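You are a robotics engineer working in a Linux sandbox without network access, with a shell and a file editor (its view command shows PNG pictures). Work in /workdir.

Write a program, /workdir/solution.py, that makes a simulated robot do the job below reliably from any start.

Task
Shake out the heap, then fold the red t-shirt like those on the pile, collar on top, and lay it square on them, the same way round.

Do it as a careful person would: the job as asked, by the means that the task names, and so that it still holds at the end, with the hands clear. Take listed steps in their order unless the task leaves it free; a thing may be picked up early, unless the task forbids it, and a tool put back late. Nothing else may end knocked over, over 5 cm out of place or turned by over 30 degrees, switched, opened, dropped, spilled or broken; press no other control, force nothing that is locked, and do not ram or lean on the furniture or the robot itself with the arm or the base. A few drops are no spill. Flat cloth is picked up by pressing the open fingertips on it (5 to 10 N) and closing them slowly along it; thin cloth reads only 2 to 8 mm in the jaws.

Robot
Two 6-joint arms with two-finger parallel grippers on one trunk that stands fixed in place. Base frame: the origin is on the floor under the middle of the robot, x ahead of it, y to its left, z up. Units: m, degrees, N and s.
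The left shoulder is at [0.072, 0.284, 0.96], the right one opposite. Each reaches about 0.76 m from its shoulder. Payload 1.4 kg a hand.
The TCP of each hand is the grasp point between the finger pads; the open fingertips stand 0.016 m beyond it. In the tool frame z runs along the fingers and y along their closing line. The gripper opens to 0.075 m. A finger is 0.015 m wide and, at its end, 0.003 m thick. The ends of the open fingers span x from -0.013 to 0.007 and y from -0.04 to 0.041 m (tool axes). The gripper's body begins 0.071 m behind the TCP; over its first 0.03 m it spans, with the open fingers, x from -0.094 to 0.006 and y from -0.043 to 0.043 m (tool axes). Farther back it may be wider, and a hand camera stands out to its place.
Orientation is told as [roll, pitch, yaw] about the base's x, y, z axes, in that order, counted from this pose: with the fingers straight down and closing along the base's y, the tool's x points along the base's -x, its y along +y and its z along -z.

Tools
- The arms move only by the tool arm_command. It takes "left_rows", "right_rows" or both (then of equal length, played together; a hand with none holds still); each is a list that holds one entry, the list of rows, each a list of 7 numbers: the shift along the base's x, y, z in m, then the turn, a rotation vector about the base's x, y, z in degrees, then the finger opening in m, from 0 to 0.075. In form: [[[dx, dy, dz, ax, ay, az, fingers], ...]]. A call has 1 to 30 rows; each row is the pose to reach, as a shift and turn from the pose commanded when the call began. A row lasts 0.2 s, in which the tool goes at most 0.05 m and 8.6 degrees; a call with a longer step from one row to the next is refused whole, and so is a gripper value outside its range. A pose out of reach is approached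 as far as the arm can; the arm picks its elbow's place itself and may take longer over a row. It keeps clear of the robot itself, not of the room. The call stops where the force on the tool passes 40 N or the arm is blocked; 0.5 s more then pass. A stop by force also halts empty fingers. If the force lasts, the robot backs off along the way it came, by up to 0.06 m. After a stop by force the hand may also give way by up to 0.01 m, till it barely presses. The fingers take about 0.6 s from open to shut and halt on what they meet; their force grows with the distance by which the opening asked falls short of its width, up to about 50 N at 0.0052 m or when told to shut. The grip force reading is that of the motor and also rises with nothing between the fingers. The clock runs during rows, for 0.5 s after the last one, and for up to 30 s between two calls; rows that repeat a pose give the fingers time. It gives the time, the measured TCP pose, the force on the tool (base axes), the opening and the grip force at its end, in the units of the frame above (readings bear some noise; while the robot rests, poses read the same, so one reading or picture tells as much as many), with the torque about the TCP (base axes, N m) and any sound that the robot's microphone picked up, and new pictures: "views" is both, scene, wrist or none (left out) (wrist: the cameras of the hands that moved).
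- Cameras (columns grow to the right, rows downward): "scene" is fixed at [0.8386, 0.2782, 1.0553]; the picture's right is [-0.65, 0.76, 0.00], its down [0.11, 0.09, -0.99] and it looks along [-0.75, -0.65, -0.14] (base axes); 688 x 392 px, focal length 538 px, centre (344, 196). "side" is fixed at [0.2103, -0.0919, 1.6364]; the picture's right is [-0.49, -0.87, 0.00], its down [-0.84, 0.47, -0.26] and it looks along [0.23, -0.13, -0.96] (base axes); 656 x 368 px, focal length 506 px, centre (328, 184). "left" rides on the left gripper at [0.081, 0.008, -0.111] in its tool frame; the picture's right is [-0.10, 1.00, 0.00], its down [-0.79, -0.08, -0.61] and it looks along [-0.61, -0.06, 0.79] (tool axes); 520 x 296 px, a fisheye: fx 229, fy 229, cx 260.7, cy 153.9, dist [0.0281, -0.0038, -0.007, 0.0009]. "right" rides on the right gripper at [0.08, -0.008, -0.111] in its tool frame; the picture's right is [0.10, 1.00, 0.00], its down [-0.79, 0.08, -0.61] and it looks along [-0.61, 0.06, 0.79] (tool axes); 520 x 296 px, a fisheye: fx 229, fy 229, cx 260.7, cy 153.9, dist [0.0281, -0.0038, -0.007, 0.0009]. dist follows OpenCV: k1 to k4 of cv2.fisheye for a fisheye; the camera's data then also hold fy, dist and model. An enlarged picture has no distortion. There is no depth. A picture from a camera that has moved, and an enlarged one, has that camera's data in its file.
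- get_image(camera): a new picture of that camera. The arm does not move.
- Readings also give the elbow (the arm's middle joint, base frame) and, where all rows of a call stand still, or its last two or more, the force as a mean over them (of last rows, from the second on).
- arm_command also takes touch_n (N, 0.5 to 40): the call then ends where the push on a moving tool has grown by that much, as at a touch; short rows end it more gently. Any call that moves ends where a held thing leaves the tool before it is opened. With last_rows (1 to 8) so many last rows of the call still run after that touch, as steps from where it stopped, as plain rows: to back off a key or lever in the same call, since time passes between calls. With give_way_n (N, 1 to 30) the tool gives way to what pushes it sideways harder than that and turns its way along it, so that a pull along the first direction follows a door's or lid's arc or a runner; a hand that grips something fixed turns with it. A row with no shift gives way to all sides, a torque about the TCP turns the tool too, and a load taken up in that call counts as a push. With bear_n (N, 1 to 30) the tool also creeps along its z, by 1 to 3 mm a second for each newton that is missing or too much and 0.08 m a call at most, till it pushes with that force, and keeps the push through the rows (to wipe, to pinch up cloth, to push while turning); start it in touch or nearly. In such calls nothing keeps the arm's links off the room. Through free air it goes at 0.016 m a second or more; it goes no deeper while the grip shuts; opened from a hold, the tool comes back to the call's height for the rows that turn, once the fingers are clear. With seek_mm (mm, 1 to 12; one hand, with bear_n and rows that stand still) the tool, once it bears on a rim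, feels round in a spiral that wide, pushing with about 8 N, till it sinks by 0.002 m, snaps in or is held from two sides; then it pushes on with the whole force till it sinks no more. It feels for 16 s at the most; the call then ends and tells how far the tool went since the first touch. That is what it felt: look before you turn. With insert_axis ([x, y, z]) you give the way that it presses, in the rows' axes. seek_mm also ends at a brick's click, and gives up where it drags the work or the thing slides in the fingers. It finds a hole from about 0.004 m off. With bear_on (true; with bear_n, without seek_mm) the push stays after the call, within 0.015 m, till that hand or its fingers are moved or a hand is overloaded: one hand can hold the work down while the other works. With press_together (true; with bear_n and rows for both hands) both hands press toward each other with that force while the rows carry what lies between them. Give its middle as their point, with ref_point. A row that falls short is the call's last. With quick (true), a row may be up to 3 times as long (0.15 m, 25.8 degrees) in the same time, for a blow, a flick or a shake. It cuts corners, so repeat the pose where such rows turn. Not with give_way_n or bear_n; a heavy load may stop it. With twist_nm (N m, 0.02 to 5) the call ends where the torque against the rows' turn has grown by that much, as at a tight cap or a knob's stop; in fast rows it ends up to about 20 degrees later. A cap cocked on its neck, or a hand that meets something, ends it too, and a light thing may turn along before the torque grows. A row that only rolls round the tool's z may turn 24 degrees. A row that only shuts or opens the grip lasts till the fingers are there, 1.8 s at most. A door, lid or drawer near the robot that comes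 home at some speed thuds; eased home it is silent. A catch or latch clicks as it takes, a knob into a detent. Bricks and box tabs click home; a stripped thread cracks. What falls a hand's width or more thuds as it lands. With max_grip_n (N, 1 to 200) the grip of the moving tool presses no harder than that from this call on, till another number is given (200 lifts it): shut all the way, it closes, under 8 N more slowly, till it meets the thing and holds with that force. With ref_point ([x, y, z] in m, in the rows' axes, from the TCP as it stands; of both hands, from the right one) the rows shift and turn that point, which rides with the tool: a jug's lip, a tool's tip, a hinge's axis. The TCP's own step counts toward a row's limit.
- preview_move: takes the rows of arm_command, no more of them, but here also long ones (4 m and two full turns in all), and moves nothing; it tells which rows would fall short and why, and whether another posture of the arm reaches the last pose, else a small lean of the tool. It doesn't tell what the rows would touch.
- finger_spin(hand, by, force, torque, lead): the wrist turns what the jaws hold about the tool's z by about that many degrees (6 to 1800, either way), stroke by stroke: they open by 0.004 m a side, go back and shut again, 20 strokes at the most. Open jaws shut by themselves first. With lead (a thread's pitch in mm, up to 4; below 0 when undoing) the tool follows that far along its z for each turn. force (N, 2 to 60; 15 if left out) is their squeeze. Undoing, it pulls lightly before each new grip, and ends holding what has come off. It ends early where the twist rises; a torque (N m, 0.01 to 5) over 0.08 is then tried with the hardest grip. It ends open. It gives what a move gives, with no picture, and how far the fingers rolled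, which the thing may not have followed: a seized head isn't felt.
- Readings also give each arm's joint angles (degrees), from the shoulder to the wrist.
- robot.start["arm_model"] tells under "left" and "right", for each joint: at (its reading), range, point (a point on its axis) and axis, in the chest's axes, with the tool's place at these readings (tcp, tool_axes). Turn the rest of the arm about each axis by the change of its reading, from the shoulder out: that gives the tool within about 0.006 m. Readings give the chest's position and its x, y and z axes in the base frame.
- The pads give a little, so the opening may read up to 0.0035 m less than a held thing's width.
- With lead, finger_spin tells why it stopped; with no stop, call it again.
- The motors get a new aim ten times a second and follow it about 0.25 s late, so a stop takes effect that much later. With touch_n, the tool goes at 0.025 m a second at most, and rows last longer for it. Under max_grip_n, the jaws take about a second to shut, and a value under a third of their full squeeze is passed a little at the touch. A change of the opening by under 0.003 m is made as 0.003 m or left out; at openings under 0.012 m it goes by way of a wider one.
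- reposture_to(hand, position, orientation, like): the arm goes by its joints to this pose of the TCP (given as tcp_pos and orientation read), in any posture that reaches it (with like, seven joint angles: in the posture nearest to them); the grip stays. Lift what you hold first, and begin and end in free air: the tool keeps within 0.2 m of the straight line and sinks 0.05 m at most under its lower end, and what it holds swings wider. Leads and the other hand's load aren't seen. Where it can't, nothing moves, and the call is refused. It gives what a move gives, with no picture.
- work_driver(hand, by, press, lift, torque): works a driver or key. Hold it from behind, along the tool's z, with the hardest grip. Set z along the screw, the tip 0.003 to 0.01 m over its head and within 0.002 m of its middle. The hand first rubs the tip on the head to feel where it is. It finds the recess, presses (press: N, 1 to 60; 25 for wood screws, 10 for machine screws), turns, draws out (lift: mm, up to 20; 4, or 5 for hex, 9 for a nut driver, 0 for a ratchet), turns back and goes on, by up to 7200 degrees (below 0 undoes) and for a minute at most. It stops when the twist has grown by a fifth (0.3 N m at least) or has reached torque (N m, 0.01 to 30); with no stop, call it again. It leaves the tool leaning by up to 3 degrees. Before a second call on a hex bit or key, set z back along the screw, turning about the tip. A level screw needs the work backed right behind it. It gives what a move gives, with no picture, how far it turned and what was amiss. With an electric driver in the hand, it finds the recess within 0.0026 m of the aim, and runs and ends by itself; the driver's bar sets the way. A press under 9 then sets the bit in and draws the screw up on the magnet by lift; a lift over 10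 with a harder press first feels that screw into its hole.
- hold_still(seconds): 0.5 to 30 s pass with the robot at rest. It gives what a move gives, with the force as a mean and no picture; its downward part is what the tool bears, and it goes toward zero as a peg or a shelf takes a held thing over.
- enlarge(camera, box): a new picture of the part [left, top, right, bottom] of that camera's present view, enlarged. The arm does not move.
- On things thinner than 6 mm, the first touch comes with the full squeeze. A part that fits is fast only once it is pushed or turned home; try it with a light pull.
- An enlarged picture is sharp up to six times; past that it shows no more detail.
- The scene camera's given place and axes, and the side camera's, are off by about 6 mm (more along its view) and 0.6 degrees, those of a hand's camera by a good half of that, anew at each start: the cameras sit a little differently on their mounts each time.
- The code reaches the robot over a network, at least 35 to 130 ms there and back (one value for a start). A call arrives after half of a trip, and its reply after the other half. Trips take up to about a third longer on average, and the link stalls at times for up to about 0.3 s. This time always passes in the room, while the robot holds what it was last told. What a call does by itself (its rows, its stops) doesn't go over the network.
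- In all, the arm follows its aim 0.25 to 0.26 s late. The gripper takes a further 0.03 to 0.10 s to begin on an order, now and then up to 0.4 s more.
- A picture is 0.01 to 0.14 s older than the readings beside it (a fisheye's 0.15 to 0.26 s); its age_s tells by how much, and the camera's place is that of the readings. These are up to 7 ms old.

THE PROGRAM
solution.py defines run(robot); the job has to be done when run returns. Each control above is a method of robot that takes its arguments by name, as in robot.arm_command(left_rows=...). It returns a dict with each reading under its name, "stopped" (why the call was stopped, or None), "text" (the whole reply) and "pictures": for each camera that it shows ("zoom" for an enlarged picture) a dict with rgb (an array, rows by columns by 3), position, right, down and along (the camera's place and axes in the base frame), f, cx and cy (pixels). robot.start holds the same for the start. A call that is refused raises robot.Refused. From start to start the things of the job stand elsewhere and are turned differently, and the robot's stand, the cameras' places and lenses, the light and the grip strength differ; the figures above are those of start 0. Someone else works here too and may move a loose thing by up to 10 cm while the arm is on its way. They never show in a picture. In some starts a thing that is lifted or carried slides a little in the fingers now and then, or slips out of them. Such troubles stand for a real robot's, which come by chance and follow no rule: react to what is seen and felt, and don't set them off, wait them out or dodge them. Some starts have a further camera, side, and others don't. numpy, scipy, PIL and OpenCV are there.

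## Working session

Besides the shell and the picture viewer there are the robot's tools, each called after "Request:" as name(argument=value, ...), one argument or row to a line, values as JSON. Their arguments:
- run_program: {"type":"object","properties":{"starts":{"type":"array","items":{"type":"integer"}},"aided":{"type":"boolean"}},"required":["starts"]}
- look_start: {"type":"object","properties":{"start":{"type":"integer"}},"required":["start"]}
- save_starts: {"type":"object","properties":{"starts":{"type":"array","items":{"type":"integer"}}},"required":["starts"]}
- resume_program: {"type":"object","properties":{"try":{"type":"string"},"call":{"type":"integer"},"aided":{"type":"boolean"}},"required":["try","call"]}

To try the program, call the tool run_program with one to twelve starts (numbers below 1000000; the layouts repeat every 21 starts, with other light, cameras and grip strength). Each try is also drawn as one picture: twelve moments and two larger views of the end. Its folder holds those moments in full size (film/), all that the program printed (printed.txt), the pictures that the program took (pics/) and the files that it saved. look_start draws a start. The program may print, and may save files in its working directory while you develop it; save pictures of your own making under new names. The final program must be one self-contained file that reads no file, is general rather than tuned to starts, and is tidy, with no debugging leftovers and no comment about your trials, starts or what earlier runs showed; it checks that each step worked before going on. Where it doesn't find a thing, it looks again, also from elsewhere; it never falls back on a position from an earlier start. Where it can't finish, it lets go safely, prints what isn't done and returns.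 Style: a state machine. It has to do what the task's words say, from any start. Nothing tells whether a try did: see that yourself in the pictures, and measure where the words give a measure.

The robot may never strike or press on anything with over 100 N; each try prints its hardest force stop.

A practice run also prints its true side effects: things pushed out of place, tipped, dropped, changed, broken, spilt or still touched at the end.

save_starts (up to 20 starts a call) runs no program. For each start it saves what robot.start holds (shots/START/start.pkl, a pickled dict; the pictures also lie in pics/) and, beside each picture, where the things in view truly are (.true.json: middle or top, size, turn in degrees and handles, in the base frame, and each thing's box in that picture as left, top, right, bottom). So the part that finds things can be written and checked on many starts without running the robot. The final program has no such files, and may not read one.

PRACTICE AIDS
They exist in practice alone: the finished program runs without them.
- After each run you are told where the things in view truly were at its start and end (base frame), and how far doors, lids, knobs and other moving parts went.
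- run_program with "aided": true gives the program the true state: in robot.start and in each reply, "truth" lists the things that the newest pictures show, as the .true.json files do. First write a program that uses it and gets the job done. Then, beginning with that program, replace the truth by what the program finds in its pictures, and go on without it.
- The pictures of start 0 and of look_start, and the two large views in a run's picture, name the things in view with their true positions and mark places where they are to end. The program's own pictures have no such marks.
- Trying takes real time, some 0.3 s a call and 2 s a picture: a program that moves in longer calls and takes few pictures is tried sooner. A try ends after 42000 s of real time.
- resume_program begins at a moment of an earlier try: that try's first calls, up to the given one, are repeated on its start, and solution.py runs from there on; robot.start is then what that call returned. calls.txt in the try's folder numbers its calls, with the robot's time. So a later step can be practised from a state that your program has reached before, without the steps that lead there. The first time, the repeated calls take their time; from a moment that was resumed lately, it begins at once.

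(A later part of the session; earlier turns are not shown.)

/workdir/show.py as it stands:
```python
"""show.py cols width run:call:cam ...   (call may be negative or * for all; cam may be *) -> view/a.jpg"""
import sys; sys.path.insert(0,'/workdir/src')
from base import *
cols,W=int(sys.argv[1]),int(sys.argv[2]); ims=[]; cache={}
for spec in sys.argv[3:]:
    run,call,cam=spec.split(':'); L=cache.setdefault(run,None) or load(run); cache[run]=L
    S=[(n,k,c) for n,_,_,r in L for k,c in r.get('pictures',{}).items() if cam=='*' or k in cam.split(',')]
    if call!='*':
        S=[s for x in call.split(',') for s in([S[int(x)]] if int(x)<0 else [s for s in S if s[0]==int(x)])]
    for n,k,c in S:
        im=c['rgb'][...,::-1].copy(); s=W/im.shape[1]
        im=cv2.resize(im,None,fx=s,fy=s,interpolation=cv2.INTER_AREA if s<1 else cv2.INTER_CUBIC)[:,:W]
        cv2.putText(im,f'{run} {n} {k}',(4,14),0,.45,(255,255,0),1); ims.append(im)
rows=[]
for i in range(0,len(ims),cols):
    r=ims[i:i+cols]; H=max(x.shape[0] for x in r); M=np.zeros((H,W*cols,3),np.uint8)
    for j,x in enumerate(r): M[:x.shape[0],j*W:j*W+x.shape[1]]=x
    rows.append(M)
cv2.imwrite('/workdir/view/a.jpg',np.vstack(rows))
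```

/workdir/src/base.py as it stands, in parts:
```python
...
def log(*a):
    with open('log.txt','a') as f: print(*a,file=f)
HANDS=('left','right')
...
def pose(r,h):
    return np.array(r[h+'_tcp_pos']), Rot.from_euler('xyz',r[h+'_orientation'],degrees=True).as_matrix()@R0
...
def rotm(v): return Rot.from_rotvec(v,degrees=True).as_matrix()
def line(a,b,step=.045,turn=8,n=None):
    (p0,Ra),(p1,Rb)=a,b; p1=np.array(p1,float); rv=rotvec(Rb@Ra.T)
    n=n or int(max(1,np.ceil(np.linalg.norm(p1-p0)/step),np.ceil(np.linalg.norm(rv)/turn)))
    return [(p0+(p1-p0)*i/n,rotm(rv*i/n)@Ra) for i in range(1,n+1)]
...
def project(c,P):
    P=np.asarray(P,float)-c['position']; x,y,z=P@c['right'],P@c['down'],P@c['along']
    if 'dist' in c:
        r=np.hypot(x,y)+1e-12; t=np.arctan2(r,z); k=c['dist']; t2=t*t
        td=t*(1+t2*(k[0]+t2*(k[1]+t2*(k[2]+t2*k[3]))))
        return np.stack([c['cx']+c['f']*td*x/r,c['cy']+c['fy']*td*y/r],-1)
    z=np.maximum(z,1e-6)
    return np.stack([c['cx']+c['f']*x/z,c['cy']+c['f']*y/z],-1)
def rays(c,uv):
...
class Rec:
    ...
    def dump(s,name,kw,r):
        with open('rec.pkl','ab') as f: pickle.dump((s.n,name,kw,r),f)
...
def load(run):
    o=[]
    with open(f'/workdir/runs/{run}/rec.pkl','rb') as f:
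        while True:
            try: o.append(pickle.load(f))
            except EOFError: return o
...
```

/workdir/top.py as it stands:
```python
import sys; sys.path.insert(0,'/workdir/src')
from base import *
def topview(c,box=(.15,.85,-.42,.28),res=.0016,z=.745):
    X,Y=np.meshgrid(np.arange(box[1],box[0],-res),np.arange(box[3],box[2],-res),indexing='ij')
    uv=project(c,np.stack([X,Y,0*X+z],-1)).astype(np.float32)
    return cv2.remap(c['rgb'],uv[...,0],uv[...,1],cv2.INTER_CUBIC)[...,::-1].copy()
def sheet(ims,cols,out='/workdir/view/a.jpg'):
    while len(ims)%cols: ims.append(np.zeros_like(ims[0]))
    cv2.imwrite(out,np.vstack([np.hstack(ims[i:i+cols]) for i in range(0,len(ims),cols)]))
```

View /workdir/view/a.jpg

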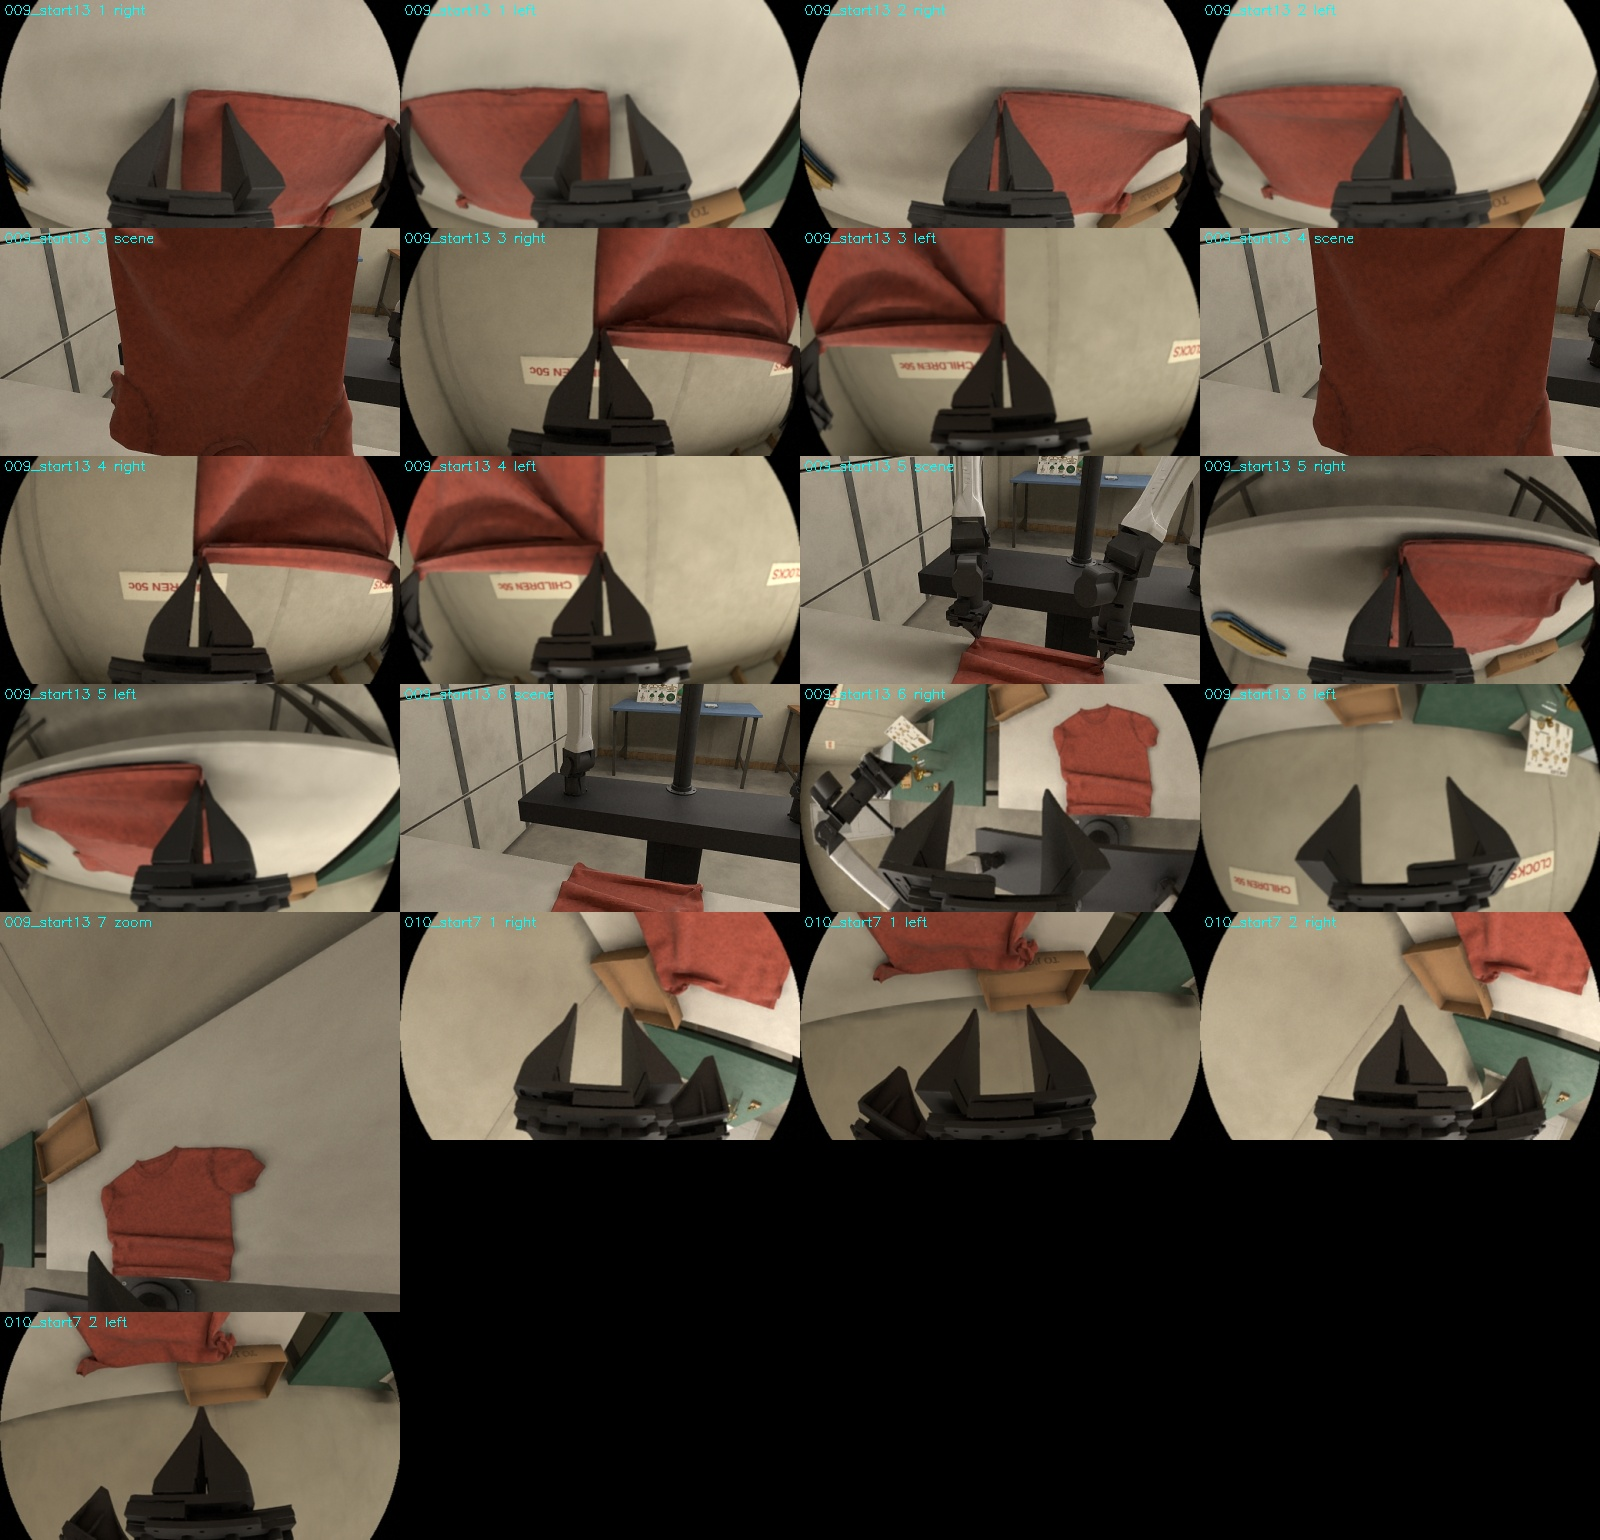

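```bash
cd /workdir; grep -h "out of reach" runs/010_start7/log.txt | head -1 | cut -c120-500; cat > /tmp/v.py <<'E'
import sys; sys.path.insert(0,'/workdir')
from top import *
L=load('009_start13')
c=L[7][3]['pictures']['zoom']; print(c['f'],c['rgb'].shape)
box=(.15,.80,-.45,.25)
a=topview(c,box=box,res=.001); b=topview(L[6][3]['pictures']['right'],box=box,res=.001)
t=[t for t in L[6][3]['truth'] if t['name'].startswith('red')][0]
for im in(a,b):
    for p in t['own_corners']+[t['neck']]: cv2.circle(im,(int((box[3]-p[1])/.001),int((box[1]-p[0])/.001)),4,(0,255,0),-1)
    for k in range(0,700,50): cv2.line(im,(k,0),(k,8),(0,0,0)); cv2.line(im,(0,k),(8,k),(0,0,0))
sheet([a,b],2)
E
python3 /tmp/v.py
```

```text
d out of reach, approached as far as the arm can: row 13 (row 13: the arm would meet the other arm; short by 0.02 m and 0.0 degrees)
213.3 (520, 520, 3)
```

View /workdir/view/a.jpg

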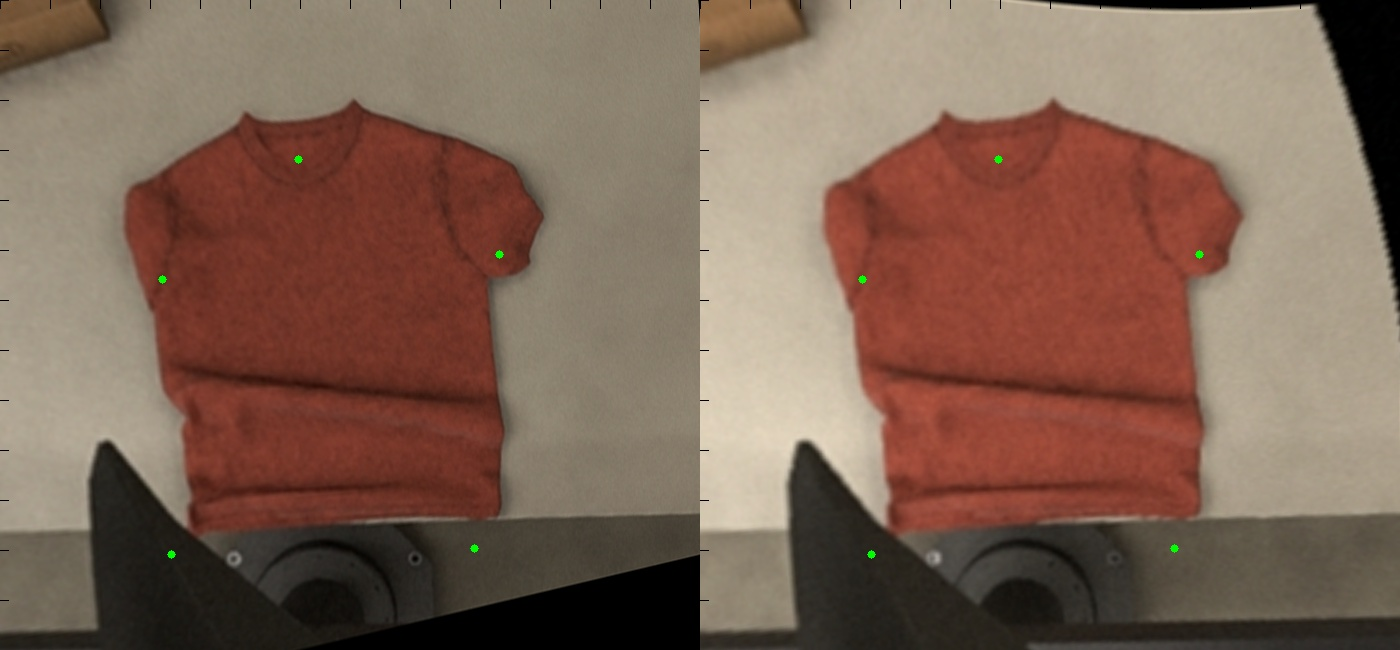

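```bash
cd /workdir; ls runs/009_start13/film; python3 show.py 2 780 '009_start13:3,4:scene'; cp view/a.jpg view/b.jpg
```

```text
00_0s.png
01_8s.png
02_20s.png
03_27s.png
04_41s.png
05_48s.png
06_63s.png
07_69s.png
08_75s.png
09_77s.png
10_89s.png
11_89s.png
```

View /workdir/runs/009_start13/film.png

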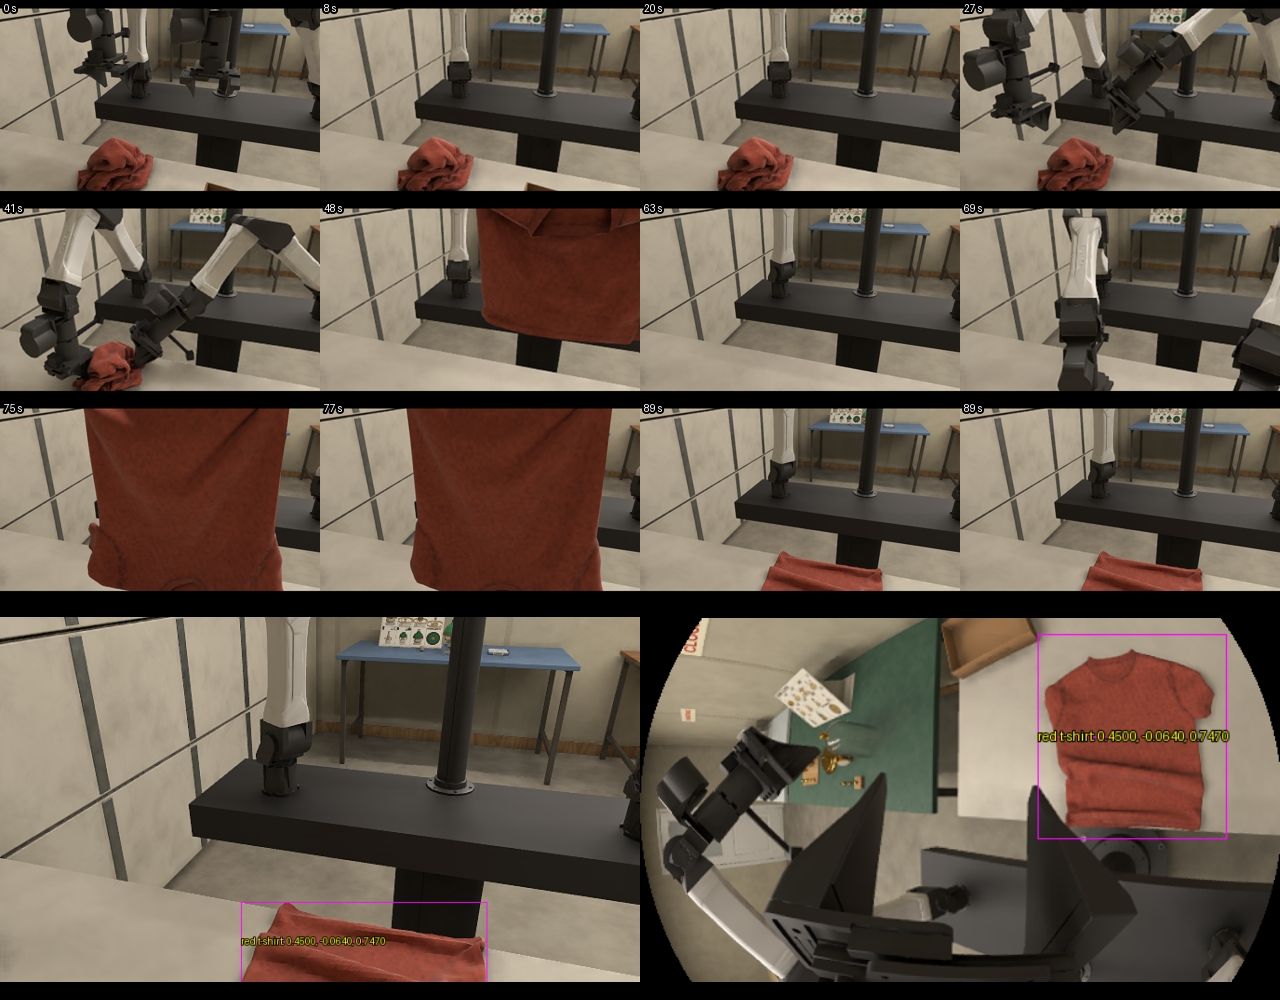

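```bash
cd /workdir
python3 - <<'E'
import sys,pickle; sys.path.insert(0,'/workdir/src')
from base import *
L=pickle.load(open('runs/006_start1/log.pkl','rb')); ims=[]
for r in L:
    for h in HANDS:
        if h in r.get('pictures',{}): ims.append(r['pictures'][h]['rgb'][...,::-1]); print(h,r[h+'_joint angles'],r['pictures'][h]['position'])
print([t for t in L[-1]['truth']]); print({k:v for k,v in r['pictures'][h].items() if k!='rgb'})
while len(ims)%3: ims.append(ims[0]*0)
cv2.imwrite('view/a.jpg',np.vstack([np.hstack(ims[i:i+3]) for i in range(0,len(ims),3)]))
E
```

```text
left [0.0, 4.0, 0.0, 93.2, 82.7, 90.4, -0.2] [0.226 0.309 1.123]
right [2.2, -4.1, 0.0, 101.4, 82.7, 89.5, 2.2] [ 0.186 -0.297  1.121]
left [19.8, 0.1, 0.0, 70.9, 69.8, 89.9, 0.0] [0.268 0.234 1.182]
right [-44.8, 36.1, 0.0, 39.7, 81.8, 89.9, 0.0] [ 0.29  -0.539  1.123]
left [45.1, 17.2, 0.0, 53.0, 65.0, 90.0, 0.2] [0.286 0.085 1.173]
right [-45.1, 44.6, 0.0, 40.7, 58.9, 90.0, -0.2] [ 0.35  -0.602  1.048]
left [20.2, 22.0, 0.0, 76.7, 75.4, 90.3, 0.0] [0.307 0.218 1.087]
right [-0.2, 12.6, 0.0, 46.8, 73.7, 90.0, 0.2] [ 0.328 -0.308  1.213]
left [0.2, 8.3, 0.0, 59.5, 51.3, 90.1, 0.1] [0.375 0.307 1.198]
right [-0.1, 24.2, 0.0, 73.7, 76.3, 89.9, 0.1] [ 0.328 -0.307  1.084]
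left [0.1, -10.6, 0.0, 79.9, 70.2, 89.9, -0.1] [0.23  0.308 1.183]
right [15.6, 15.1, 0.0, 60.4, 46.0, 94.7, -56.8] [ 0.459 -0.306  1.218]
[{'name': 'red t-shirt', 'centre': [0.344, -0.327, 0.774], 'corners': [[0.439, -0.404, 0.746], [0.359, -0.221, 0.749], [0.259, -0.26, 0.759], [0.323, -0.418, 0.75]], 'top_z': 0.857, 'own_corners': [[0.41, -0.326, 0.742], [0.363, -0.323, 0.742], [0.315, -0.233, 0.741], [0.393, -0.4, 0.741]], 'lies_open': 0.19, 'neck': [0.271, -0.327, 0.747]}]Traceback (most recent call last):
  File "<stdin>", line 7, in <module>
KeyError: 'right'
```

View /workdir/view/a.jpg

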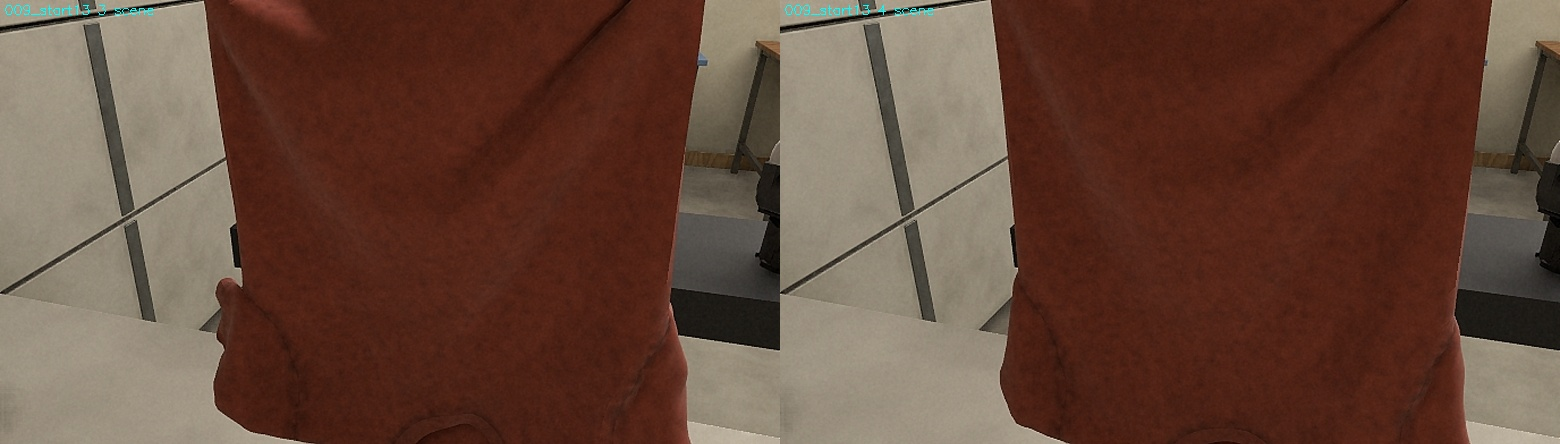

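```bash
cd /workdir; python3 - <<'E'
import sys,pickle; sys.path.insert(0,'/workdir/src')
from base import *
L=pickle.load(open('runs/006_start1/log.pkl','rb')); ims=[]; T={}
for r in L:
    for t in r['truth']: T[t['name']]=t
    for h in HANDS:
        if h in r.get('pictures',{}): ims.append(r['pictures'][h]['rgb'][...,::-1]); c=r['pictures'][h]
print([t for k,t in T.items() if 'red' not in k]); print({k:v for k,v in c.items() if k!='rgb'})
while len(ims)%3: ims.append(ims[0]*0)
cv2.imwrite('view/a.jpg',np.vstack([np.hstack(ims[i:i+3]) for i in range(0,len(ims),3)]))
E
```

```text
[{'name': 'cardboard flat', 'centre': [0.528, 0.086, 0.767], 'size': [0.26, 0.2, 0.055], 'yaw': -66.0, 'tilt': 0, 'foot_top_z': [0.74, 0.795]}, {'name': 'folded yellow t-shirt', 'centre': [0.466, -0.735, 0.771], 'size': [0.189, 0.229, 0.021], 'yaw': -70.0, 'tilt': 0, 'foot_top_z': [0.761, 0.782]}, {'name': 'folded blue t-shirt', 'centre': [0.468, -0.742, 0.75], 'size': [0.189, 0.229, 0.021], 'yaw': -72.0, 'tilt': 0, 'foot_top_z': [0.738, 0.762]}]
{'position': array([ 0.459, -0.306,  1.218]), 'right': array([-0.541,  0.328, -0.775]), 'down': array([-0.471,  0.645,  0.602]), 'along': array([ 0.697,  0.69 , -0.194]), 'f': 229.0, 'cx': 260.7, 'cy': 153.9, 'fy': 229.0, 'dist': array([ 0.028, -0.004, -0.007,  0.001]), 'model': 'fisheye', 'age_s': 0.247}
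```

View /workdir/view/a.jpg

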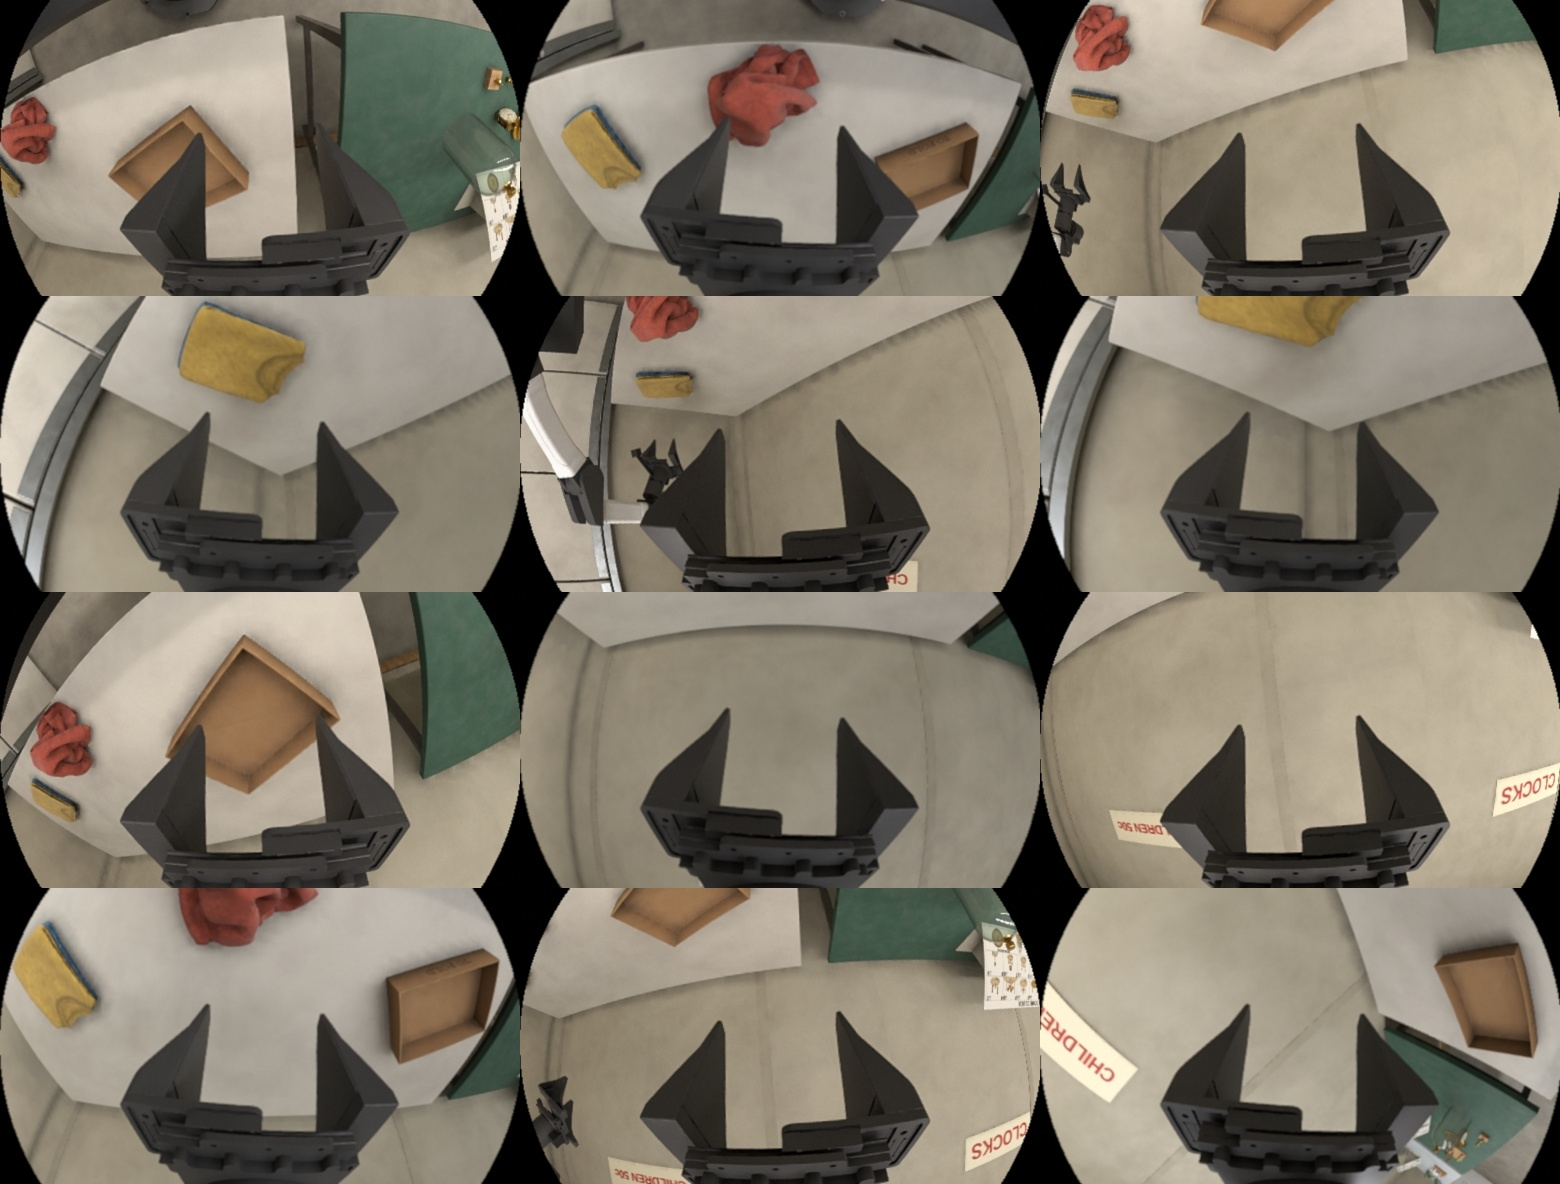

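```bash
cd /workdir; cat > calib_an.py <<'E'
import sys,pickle,os; sys.path.insert(0,'/workdir/src')
from base import *
from scipy.optimize import least_squares
from scipy.ndimage import map_coordinates
def pics(n):
    out=[]; T={}
    R=[]
    if n<12: R+=pickle.load(open(f'runs/006_start{n}/log.pkl','rb'))
    if os.path.exists(f'runs/008_start{n}'):
        L=load(f'008_start{n}'); R+=[r for k,nm,kw,r in L if nm=='arm_command' and (k<3 or k>19)]
    heap=None
    for r in R:
        for t in r.get('truth',[]):
            if t['name'].startswith('red') and heap is None: heap=t['centre']
        for h in HANDS:
            if h in r.get('pictures',{}) and r[h+'_gripper_width']>.07: out.append((h,np.delete(r[h+'_joint angles'],2),pose(r,h),r['pictures'][h]))
    return out,heap
def turned(c,w,t=np.zeros(3)):
    R=rotm(w); return dict(c,position=c['position']+t,right=R@c['right'],down=R@c['down'],along=R@c['along'])
def outline(tb,step=.012):
    x0,x1,y0,y1=tb; P=[];N=[];K=[]
    for k,(a,b,nn) in enumerate([((x0,y0),(x0,y1),(1,0)),((x1,y0),(x1,y1),(-1,0)),((x0,y0),(x1,y0),(0,1)),((x0,y1),(x1,y1),(0,-1))]):
        m=int(np.hypot(a[0]-b[0],a[1]-b[1])/step); s=np.linspace(.03,.97,m)[:,None]
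        P.append(np.c_[np.array(a)*(1-s)+np.array(b)*s,np.full(m,.74)]); N.append(np.tile([*nn,0],(m,1))); K+=[k]*m
    return np.vstack(P),np.vstack(N),np.array(K)
def valid(c):
    g=c['rgb'].astype(np.float32); v=g.max(2); sat=(v-g.min(2))/(v+1)
    m=np.zeros(v.shape,np.uint8); cv2.circle(m,(260,154),252,1,-1); m[:3]=0; m[-3:]=0
    cv2.fillPoly(m,[np.array([[200,105],[215,105],[215,215],[305,215],[305,105],[335,105],[420,215],[400,296],[130,296],[105,215]])],0)
    return m
def score_img(c):
    lab=cv2.GaussianBlur(cv2.cvtColor(c['rgb'],cv2.COLOR_RGB2LAB).astype(np.float32),(0,0),.9)
    return lab[...,0]-2.5*np.hypot(lab[...,1]-128,lab[...,2]-128)
def measure(c,cc,tb,span):
    P,N,K=outline(tb); u=project(cc,P); t=project(cc,P+np.cross(N,[0,0,1])*.003)-u; t/=np.linalg.norm(t,axis=1,keepdims=True); nn=t[:,::-1]*[1,-1]
    nn*=np.sign(((project(cc,P+N*.003)-u)*nn).sum(1))[:,None]
    s=np.arange(-span-1,span+1.01,.5); G=u[:,None]+s[None,:,None]*nn[:,None]
    S=score_img(c); V=map_coordinates(S,[G[...,1],G[...,0]],order=1); ok=map_coordinates(valid(c),[G[...,1],G[...,0]],order=0).min(1)>0
    ok&=(P-cc['position'])@cc['along']>0
    D=V[:,4:]-V[:,:-4]; j=D.argmax(1).clip(1,D.shape[1]-2); i=np.arange(len(j)); a,b,d=D[i,j-1],D[i,j],D[i,j+1]
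    off=s[2:-2][j]+.25*(a-d)/(a-2*b+d-1e-6); ok&=(b>7)&(b>=a)&(b>=d)
    return (u+off[:,None]*nn)[ok],K[ok]
def resid(cc,uv,K,tb):
    d=rays(cc,uv); p=cc['position']; r=np.zeros(len(K))
    for k in range(4):
        a=np.array([tb[k],0,.74]) if k<2 else np.array([0,tb[k],.74]); e=np.array([0,1.,0]) if k<2 else np.array([1.,0,0])
        nn=np.cross(a-p,e); r[K==k]=d[K==k]@nn/np.linalg.norm(nn)*229
    return r
def coarse(c,tb):
    S=cv2.GaussianBlur(score_img(c),(0,0),1.5); m=valid(c); P,N,K=outline(tb,.04); best=(-1,None); g=np.arange(-5,5.1,1.)
    W=np.array(np.meshgrid(g,g,g)).reshape(3,-1).T; R=Rot.from_rotvec(W,degrees=True).as_matrix()
    Q=np.einsum('kji,nj->kni',R,P-c['position'])+c['position']; Q2=np.einsum('kji,nj->kni',R,P+N*.003-c['position'])+c['position']
    u=project(c,Q); nn=project(c,Q2)-u; nn/=np.linalg.norm(nn,axis=-1,keepdims=True)
    f=lambda im,v:map_coordinates(im,[v[...,1],v[...,0]],order=0)
    sc=np.clip(f(S,u+3*nn)-f(S,u-3*nn),0,20)*f(m,u+3*nn)*f(m,u-3*nn)
    return W[(sc.sum(1)-(W**2).sum(1)*.8).argmax()]
if __name__=='__main__':
    D={}
    for n in [0,1,2,3,5,6,7,8,9,12,13,14]:
        O,heap=pics(n); e=round(heap[0]*20)/20-.1; l=round((heap[1]+.02)*20)/20+.65; tb=np.array([e,e+.7,l-1.4,l]); obs=[]; ims=[]
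        for h,q,ps,c in O:
            w=coarse(c,tb)
            for span in(7,4,3):
                uv,K=measure(c,turned(c,w),tb,span)
                if len(K)>10: w=least_squares(lambda w:np.r_[resid(turned(c,w),uv,K,tb),w*.5],w,loss='soft_l1').x
            im=c['rgb'][...,::-1].copy()
            for p in project(turned(c,w),outline(tb,.03)[0]): cv2.circle(im,tuple(np.clip(p,-99,999).astype(int).tolist()),1,(255,0,0),-1)
            for p in uv: im[int(p[1]+.5),int(p[0]+.5)]=(0,0,255)
            ims.append(im); obs.append((h,q,ps,c,uv,K,w))
        D[n]=(tb,obs)
        if n==int(sys.argv[1]):
            ims=ims[:4]+ims[-8:]; cv2.imwrite('view/a.jpg',np.vstack([np.hstack(ims[i:i+3]) for i in range(0,len(ims),3)]))
            for h,q,ps,c,uv,K,w in obs: print(h,q.round(),np.bincount(K,minlength=4),(ps[1].T@w).round(1),np.median(abs(resid(turned(c,w),uv,K,tb))).round(2))
    pickle.dump(D,open('/tmp/edges.pkl','wb'))
E
python3 calib_an.py 1
```

```text
left [ 0.  4. 93. 83. 90. -0.] [57 53 13 41] [-0.7  0.3  1.4] 0.24
right [  2.  -4. 101.  83.  90.   2.] [102  11  46  52] [-0.3 -0.1  4.9] 0.84
left [20.  0. 71. 70. 90.  0.] [  0 103  55  21] [-0.5  1.3  1.3] 0.4
right [-45.  36.  40.  82.  90.   0.] [21 51 45  0] [-1.   1.3  4. ] 0.21
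left [45. 17. 53. 65. 90.  0.] [ 57 106  44   0] [-1.2  1.7  0.7] 0.34
right [-45.  45.  41.  59.  90.  -0.] [ 8 45 56  0] [-0.5  1.3  5. ] 0.12
left [20. 22. 77. 75. 90.  0.] [66  4 54 37] [-0.6  0.5  1.7] 0.44
right [-0. 13. 47. 74. 90.  0.] [  0 116   0  20] [-0.   1.7  5.6] 0.09
left [ 0.  8. 60. 51. 90.  0.] [ 0 52  0  0] [0.2 2.4 1.9] 0.04
right [-0. 24. 74. 76. 90.  0.] [ 0 11 33 36] [-0.6 -0.6  7.1] 0.33
left [  0. -11.  80.  70.  90.  -0.] [  0 116  15  29] [-0.4  1.2  1.4] 0.15
right [ 16.  15.  60.  46.  95. -57.] [ 0 33  0 48] [-3.9  1.1  4.9] 0.27
left [10.  0. 56. 82. 90.  0.] [  0 116  35  19] [-0.4  1.3  1.4] 0.35
right [ -22.   14.   44.   74.   99. -110.] [39 74  0  0] [-2.2  0.5  4.5] 0.24
left [-17.   2.  43.  82.  61. 112.] [ 8 38  0 19] [-1.  -0.7  0.7] 0.21
right [  21.   -7.   57.   82.  104. -100.] [32 47  0 34] [-1.7 -1.5  3.7] 0.28
left [-9.  0. 56. 81. 91. -0.] [ 0 95  0 23] [-0.3  1.3  1.7] 0.07
right [  61.    2.   51.   78.  106. -112.] [44  0  0 47] [-5.5 -1.2  0.8] 0.12
```

View /workdir/view/a.jpg

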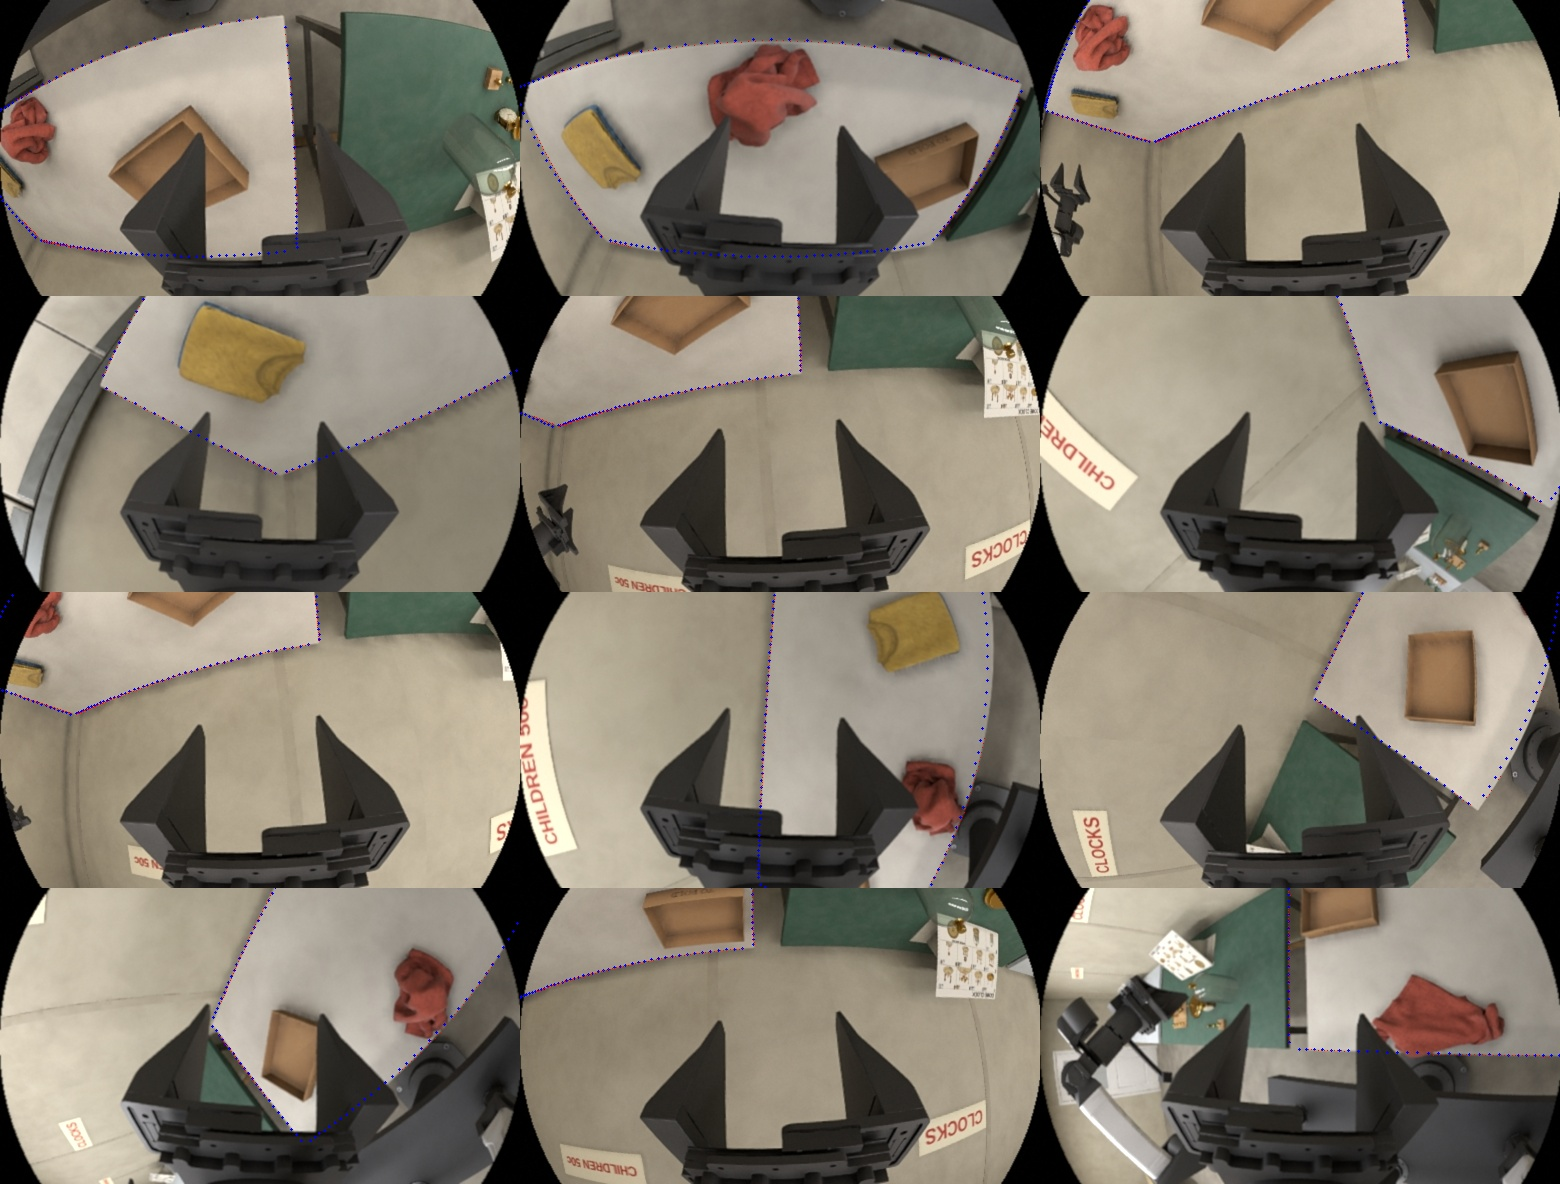

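```bash
cd /workdir; cat > /tmp/fit.py <<'E'
import sys; sys.path.insert(0,'/workdir')
from calib_an import *
D=pickle.load(open('/tmp/edges.pkl','rb'))
def cam(h,q,c,x):
    p0,Ra=fk(h,q); p1,Rb=fk(h,q+x[:6]); M=Rb@rotm(x[6:9])@Ra.T
    return dict(c,position=p1+Rb@(Ra.T@(c['position']-p0)+x[9:12]/1000),right=M@c['right'],down=M@c['down'],along=M@c['along'])
sig=np.array([1,1,1,2,2,3,.35,.35,.35,3.5,3.5,3.5])
for n,(tb,obs) in D.items():
    def per(x): return [resid(cam(h,q,c,x[:12] if h=='left' else x[12:24]),uv,K,tb+x[24:]/1000) for h,q,ps,c,uv,K,w in obs]
    f=lambda x:np.r_[np.concatenate(per(x))*.5,x[:24]/np.r_[sig,sig],x[24:]/50]
    x=least_squares(f,np.zeros(28),loss='soft_l1',f_scale=.5).x; x=least_squares(f,x,loss='cauchy',f_scale=.5).x
    np.set_printoptions(precision=1)
    print(n,'L',x[:6],x[6:9],'R',x[12:18],x[18:21],'tb',x[24:].round()); print('   ',' '.join('%s%.1f'%(o[0][0],np.sqrt(np.median(r**2))) for o,r in zip(obs,per(x)) if len(r)))
E
python3 /tmp/fit.py
```

```text
0 L [-0.3  2.6  2.6 -0.2 -0.3 -1.2] [-0.4  0.1 -0. ] R [ 1.3 -1.1  4.3 -2.5  2.  -1.1] [-0.2  0.1 -0. ] tb [-12.  22. -23.  12.]
    l0.6 r0.8 l0.3 r0.8 l0.5 r0.4 l0.5 r1.1 l0.6 r0.4 l0.2 r0.6 l0.3 r0.3 l0.7 r0.4 l0.3 r0.3
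1 L [ 0.1  2.8  1.1 -2.9  0.6 -1.5] [ 0.1 -0.4  0. ] R [ 0.4  2.  -3.   2.8 -0.3  5.4] [ 0.1 -0.5  0. ] tb [-5.  8.  9.  9.]
    l0.3 r0.4 l0.2 r0.5 l0.6 r0.2 l0.4 r0.8 l0.6 r0.6 l0.6 r1.6 l0.3 r0.1 l0.1 r0.2 l0.5 r14.0
2 L [ 0.6  1.8  4.6 -5.   0.9  0.2] [-0.7 -0.4 -0. ] R [ 0.7  1.8 -0.3  2.6  0.7 -2.8] [-0.2 -0.5 -0. ] tb [-16.   3.  -8.   4.]
    l0.4 r0.6 l0.2 r0.3 l1.4 r0.3 l0.5 r0.6 l0.6 r0.4 l0.6 r0.7 l0.4 r0.4 l0.1 r0.3 l0.4 r0.3
3 L [-0.2  1.2 -0.9 -2.2 -0.6 -0.2] [-0.  -0.5 -0. ] R [-0.1  1.1 -1.1 -1.4 -0.4 -2.2] [-0.4 -0.8 -0. ] tb [ 6. 18. -5. -0.]
    l0.4 r0.4 l0.2 r0.7 l0.3 r0.3 l0.3 r0.3 l3.0 r0.2 l0.2 r1.5 l0.2 r0.4 l0.3 r0.3 l0.2 r0.3
5 L [ 0.2  0.7  0.  -1.5  0.5  2.2] [-0.3 -0.7  0. ] R [ 0.9  1.6 -1.9  1.1  2.   1.1] [-0.1 -0.5 -0. ] tb [-1. 11.  1. -1.]
    l0.1 r0.4 l0.2 r0.2 l0.5 r0.3 l0.4 r0.3 l4.5 r0.3 l0.3 r1.7 l0.3 r0.2 l0.1 r0.1 l0.3 r0.4
6 L [ 0.8  2.4  1.6 -6.5  0.5 -1.2] [-0.3 -0.8  0. ] R [ 0.7  1.  -1.5  1.2  1.6 -2.6] [ 0.4  0.3 -0. ] tb [-3. 14. -5. -3.]
    l0.4 r0.3 l0.2 r0.1 l1.6 r0.2 l0.4 r1.6 l5.6 r0.4 l0.4 r1.9 l0.3 r0.5 l0.1 r0.3 l0.4 r0.1
7 L [-0.   3.7  2.3 -3.8  0.5  0.7] [-0.   0.3 -0. ] R [ 0.3  1.  -0.6  1.2 -0.9  0.5] [-0.2 -0.  -0. ] tb [-7. 19. -4. 12.]
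    l0.3 r0.2 l0.4 r0.4 l0.5 r0.4 l0.4 r0.6 l2.7 r0.2 l0.7 r0.5 l0.2 r0.3 l0.1 r0.3 l1.0 r0.4
8 L [-1.6  2.  -0.2  0.2 -1.6  1. ] [-1.2  0.3  0. ] R [ 0.4  0.8 -1.5 -1.5 -0.1 -1.8] [ 0.  -0.3 -0. ] tb [ 5. 17. -4. -5.]
    l0.5 r0.3 l1.6 r0.5 l0.4 r0.3 l0.5 r1.2 l7.1 r0.3 l0.5 r1.0 l0.1 r0.4 l0.3 r0.3 l0.5 r0.3
9 L [ 0.9  1.9  0.2 -3.2  2.3  0.4] [-0.5 -1.5  0. ] R [ 0.1  2.2  0.  -0.2 -0.8 -1.3] [ 0.2  0.  -0. ] tb [-4.  1. 18.  1.]
    l0.2 r0.3 l0.2 r0.9 l0.3 r0.1 l0.1 r0.8 l1.7 r0.6 l0.5 r2.4 l0.1 r0.2 l0.2 r0.2 l0.1 r0.2
12 L [ 4.2 -0.1 -0.1 -6.1  4.5  3.5] [ 1.1  4.5 -0. ] R [-10.4   4.5   0.1   0.3  -2.   -7.8] [ 2.3 -2.9 -0. ] tb [-188.   84. -476.   82.]
    l0.1 r0.3 l0.3 r0.2 l0.2 r0.2
13 L [-0.  -0.  -0.1 -0.1 -0.7  1.2] [ 0.2 -0.1  0. ] R [ 0.1  0.2  0.3  0.6 -0.2  3.7] [-0.  -0.8  0. ] tb [-10.   2.   9.  -1.]
    l0.1 r0.1 l0.1 r0.1 l0.1 r0.1
14 L [ 0.5  0.1  0.   4.1  0.9 -0.1] [ 0. -0.  0.] R [ 0.3  0.2  0.1  0.8 -0.4 -0.9] [ 0.  -0.6 -0. ] tb [ -8.   9. -42.  -1.]
    l0.0 r0.1 l0.1 r0.1 l0.1 r0.1
```

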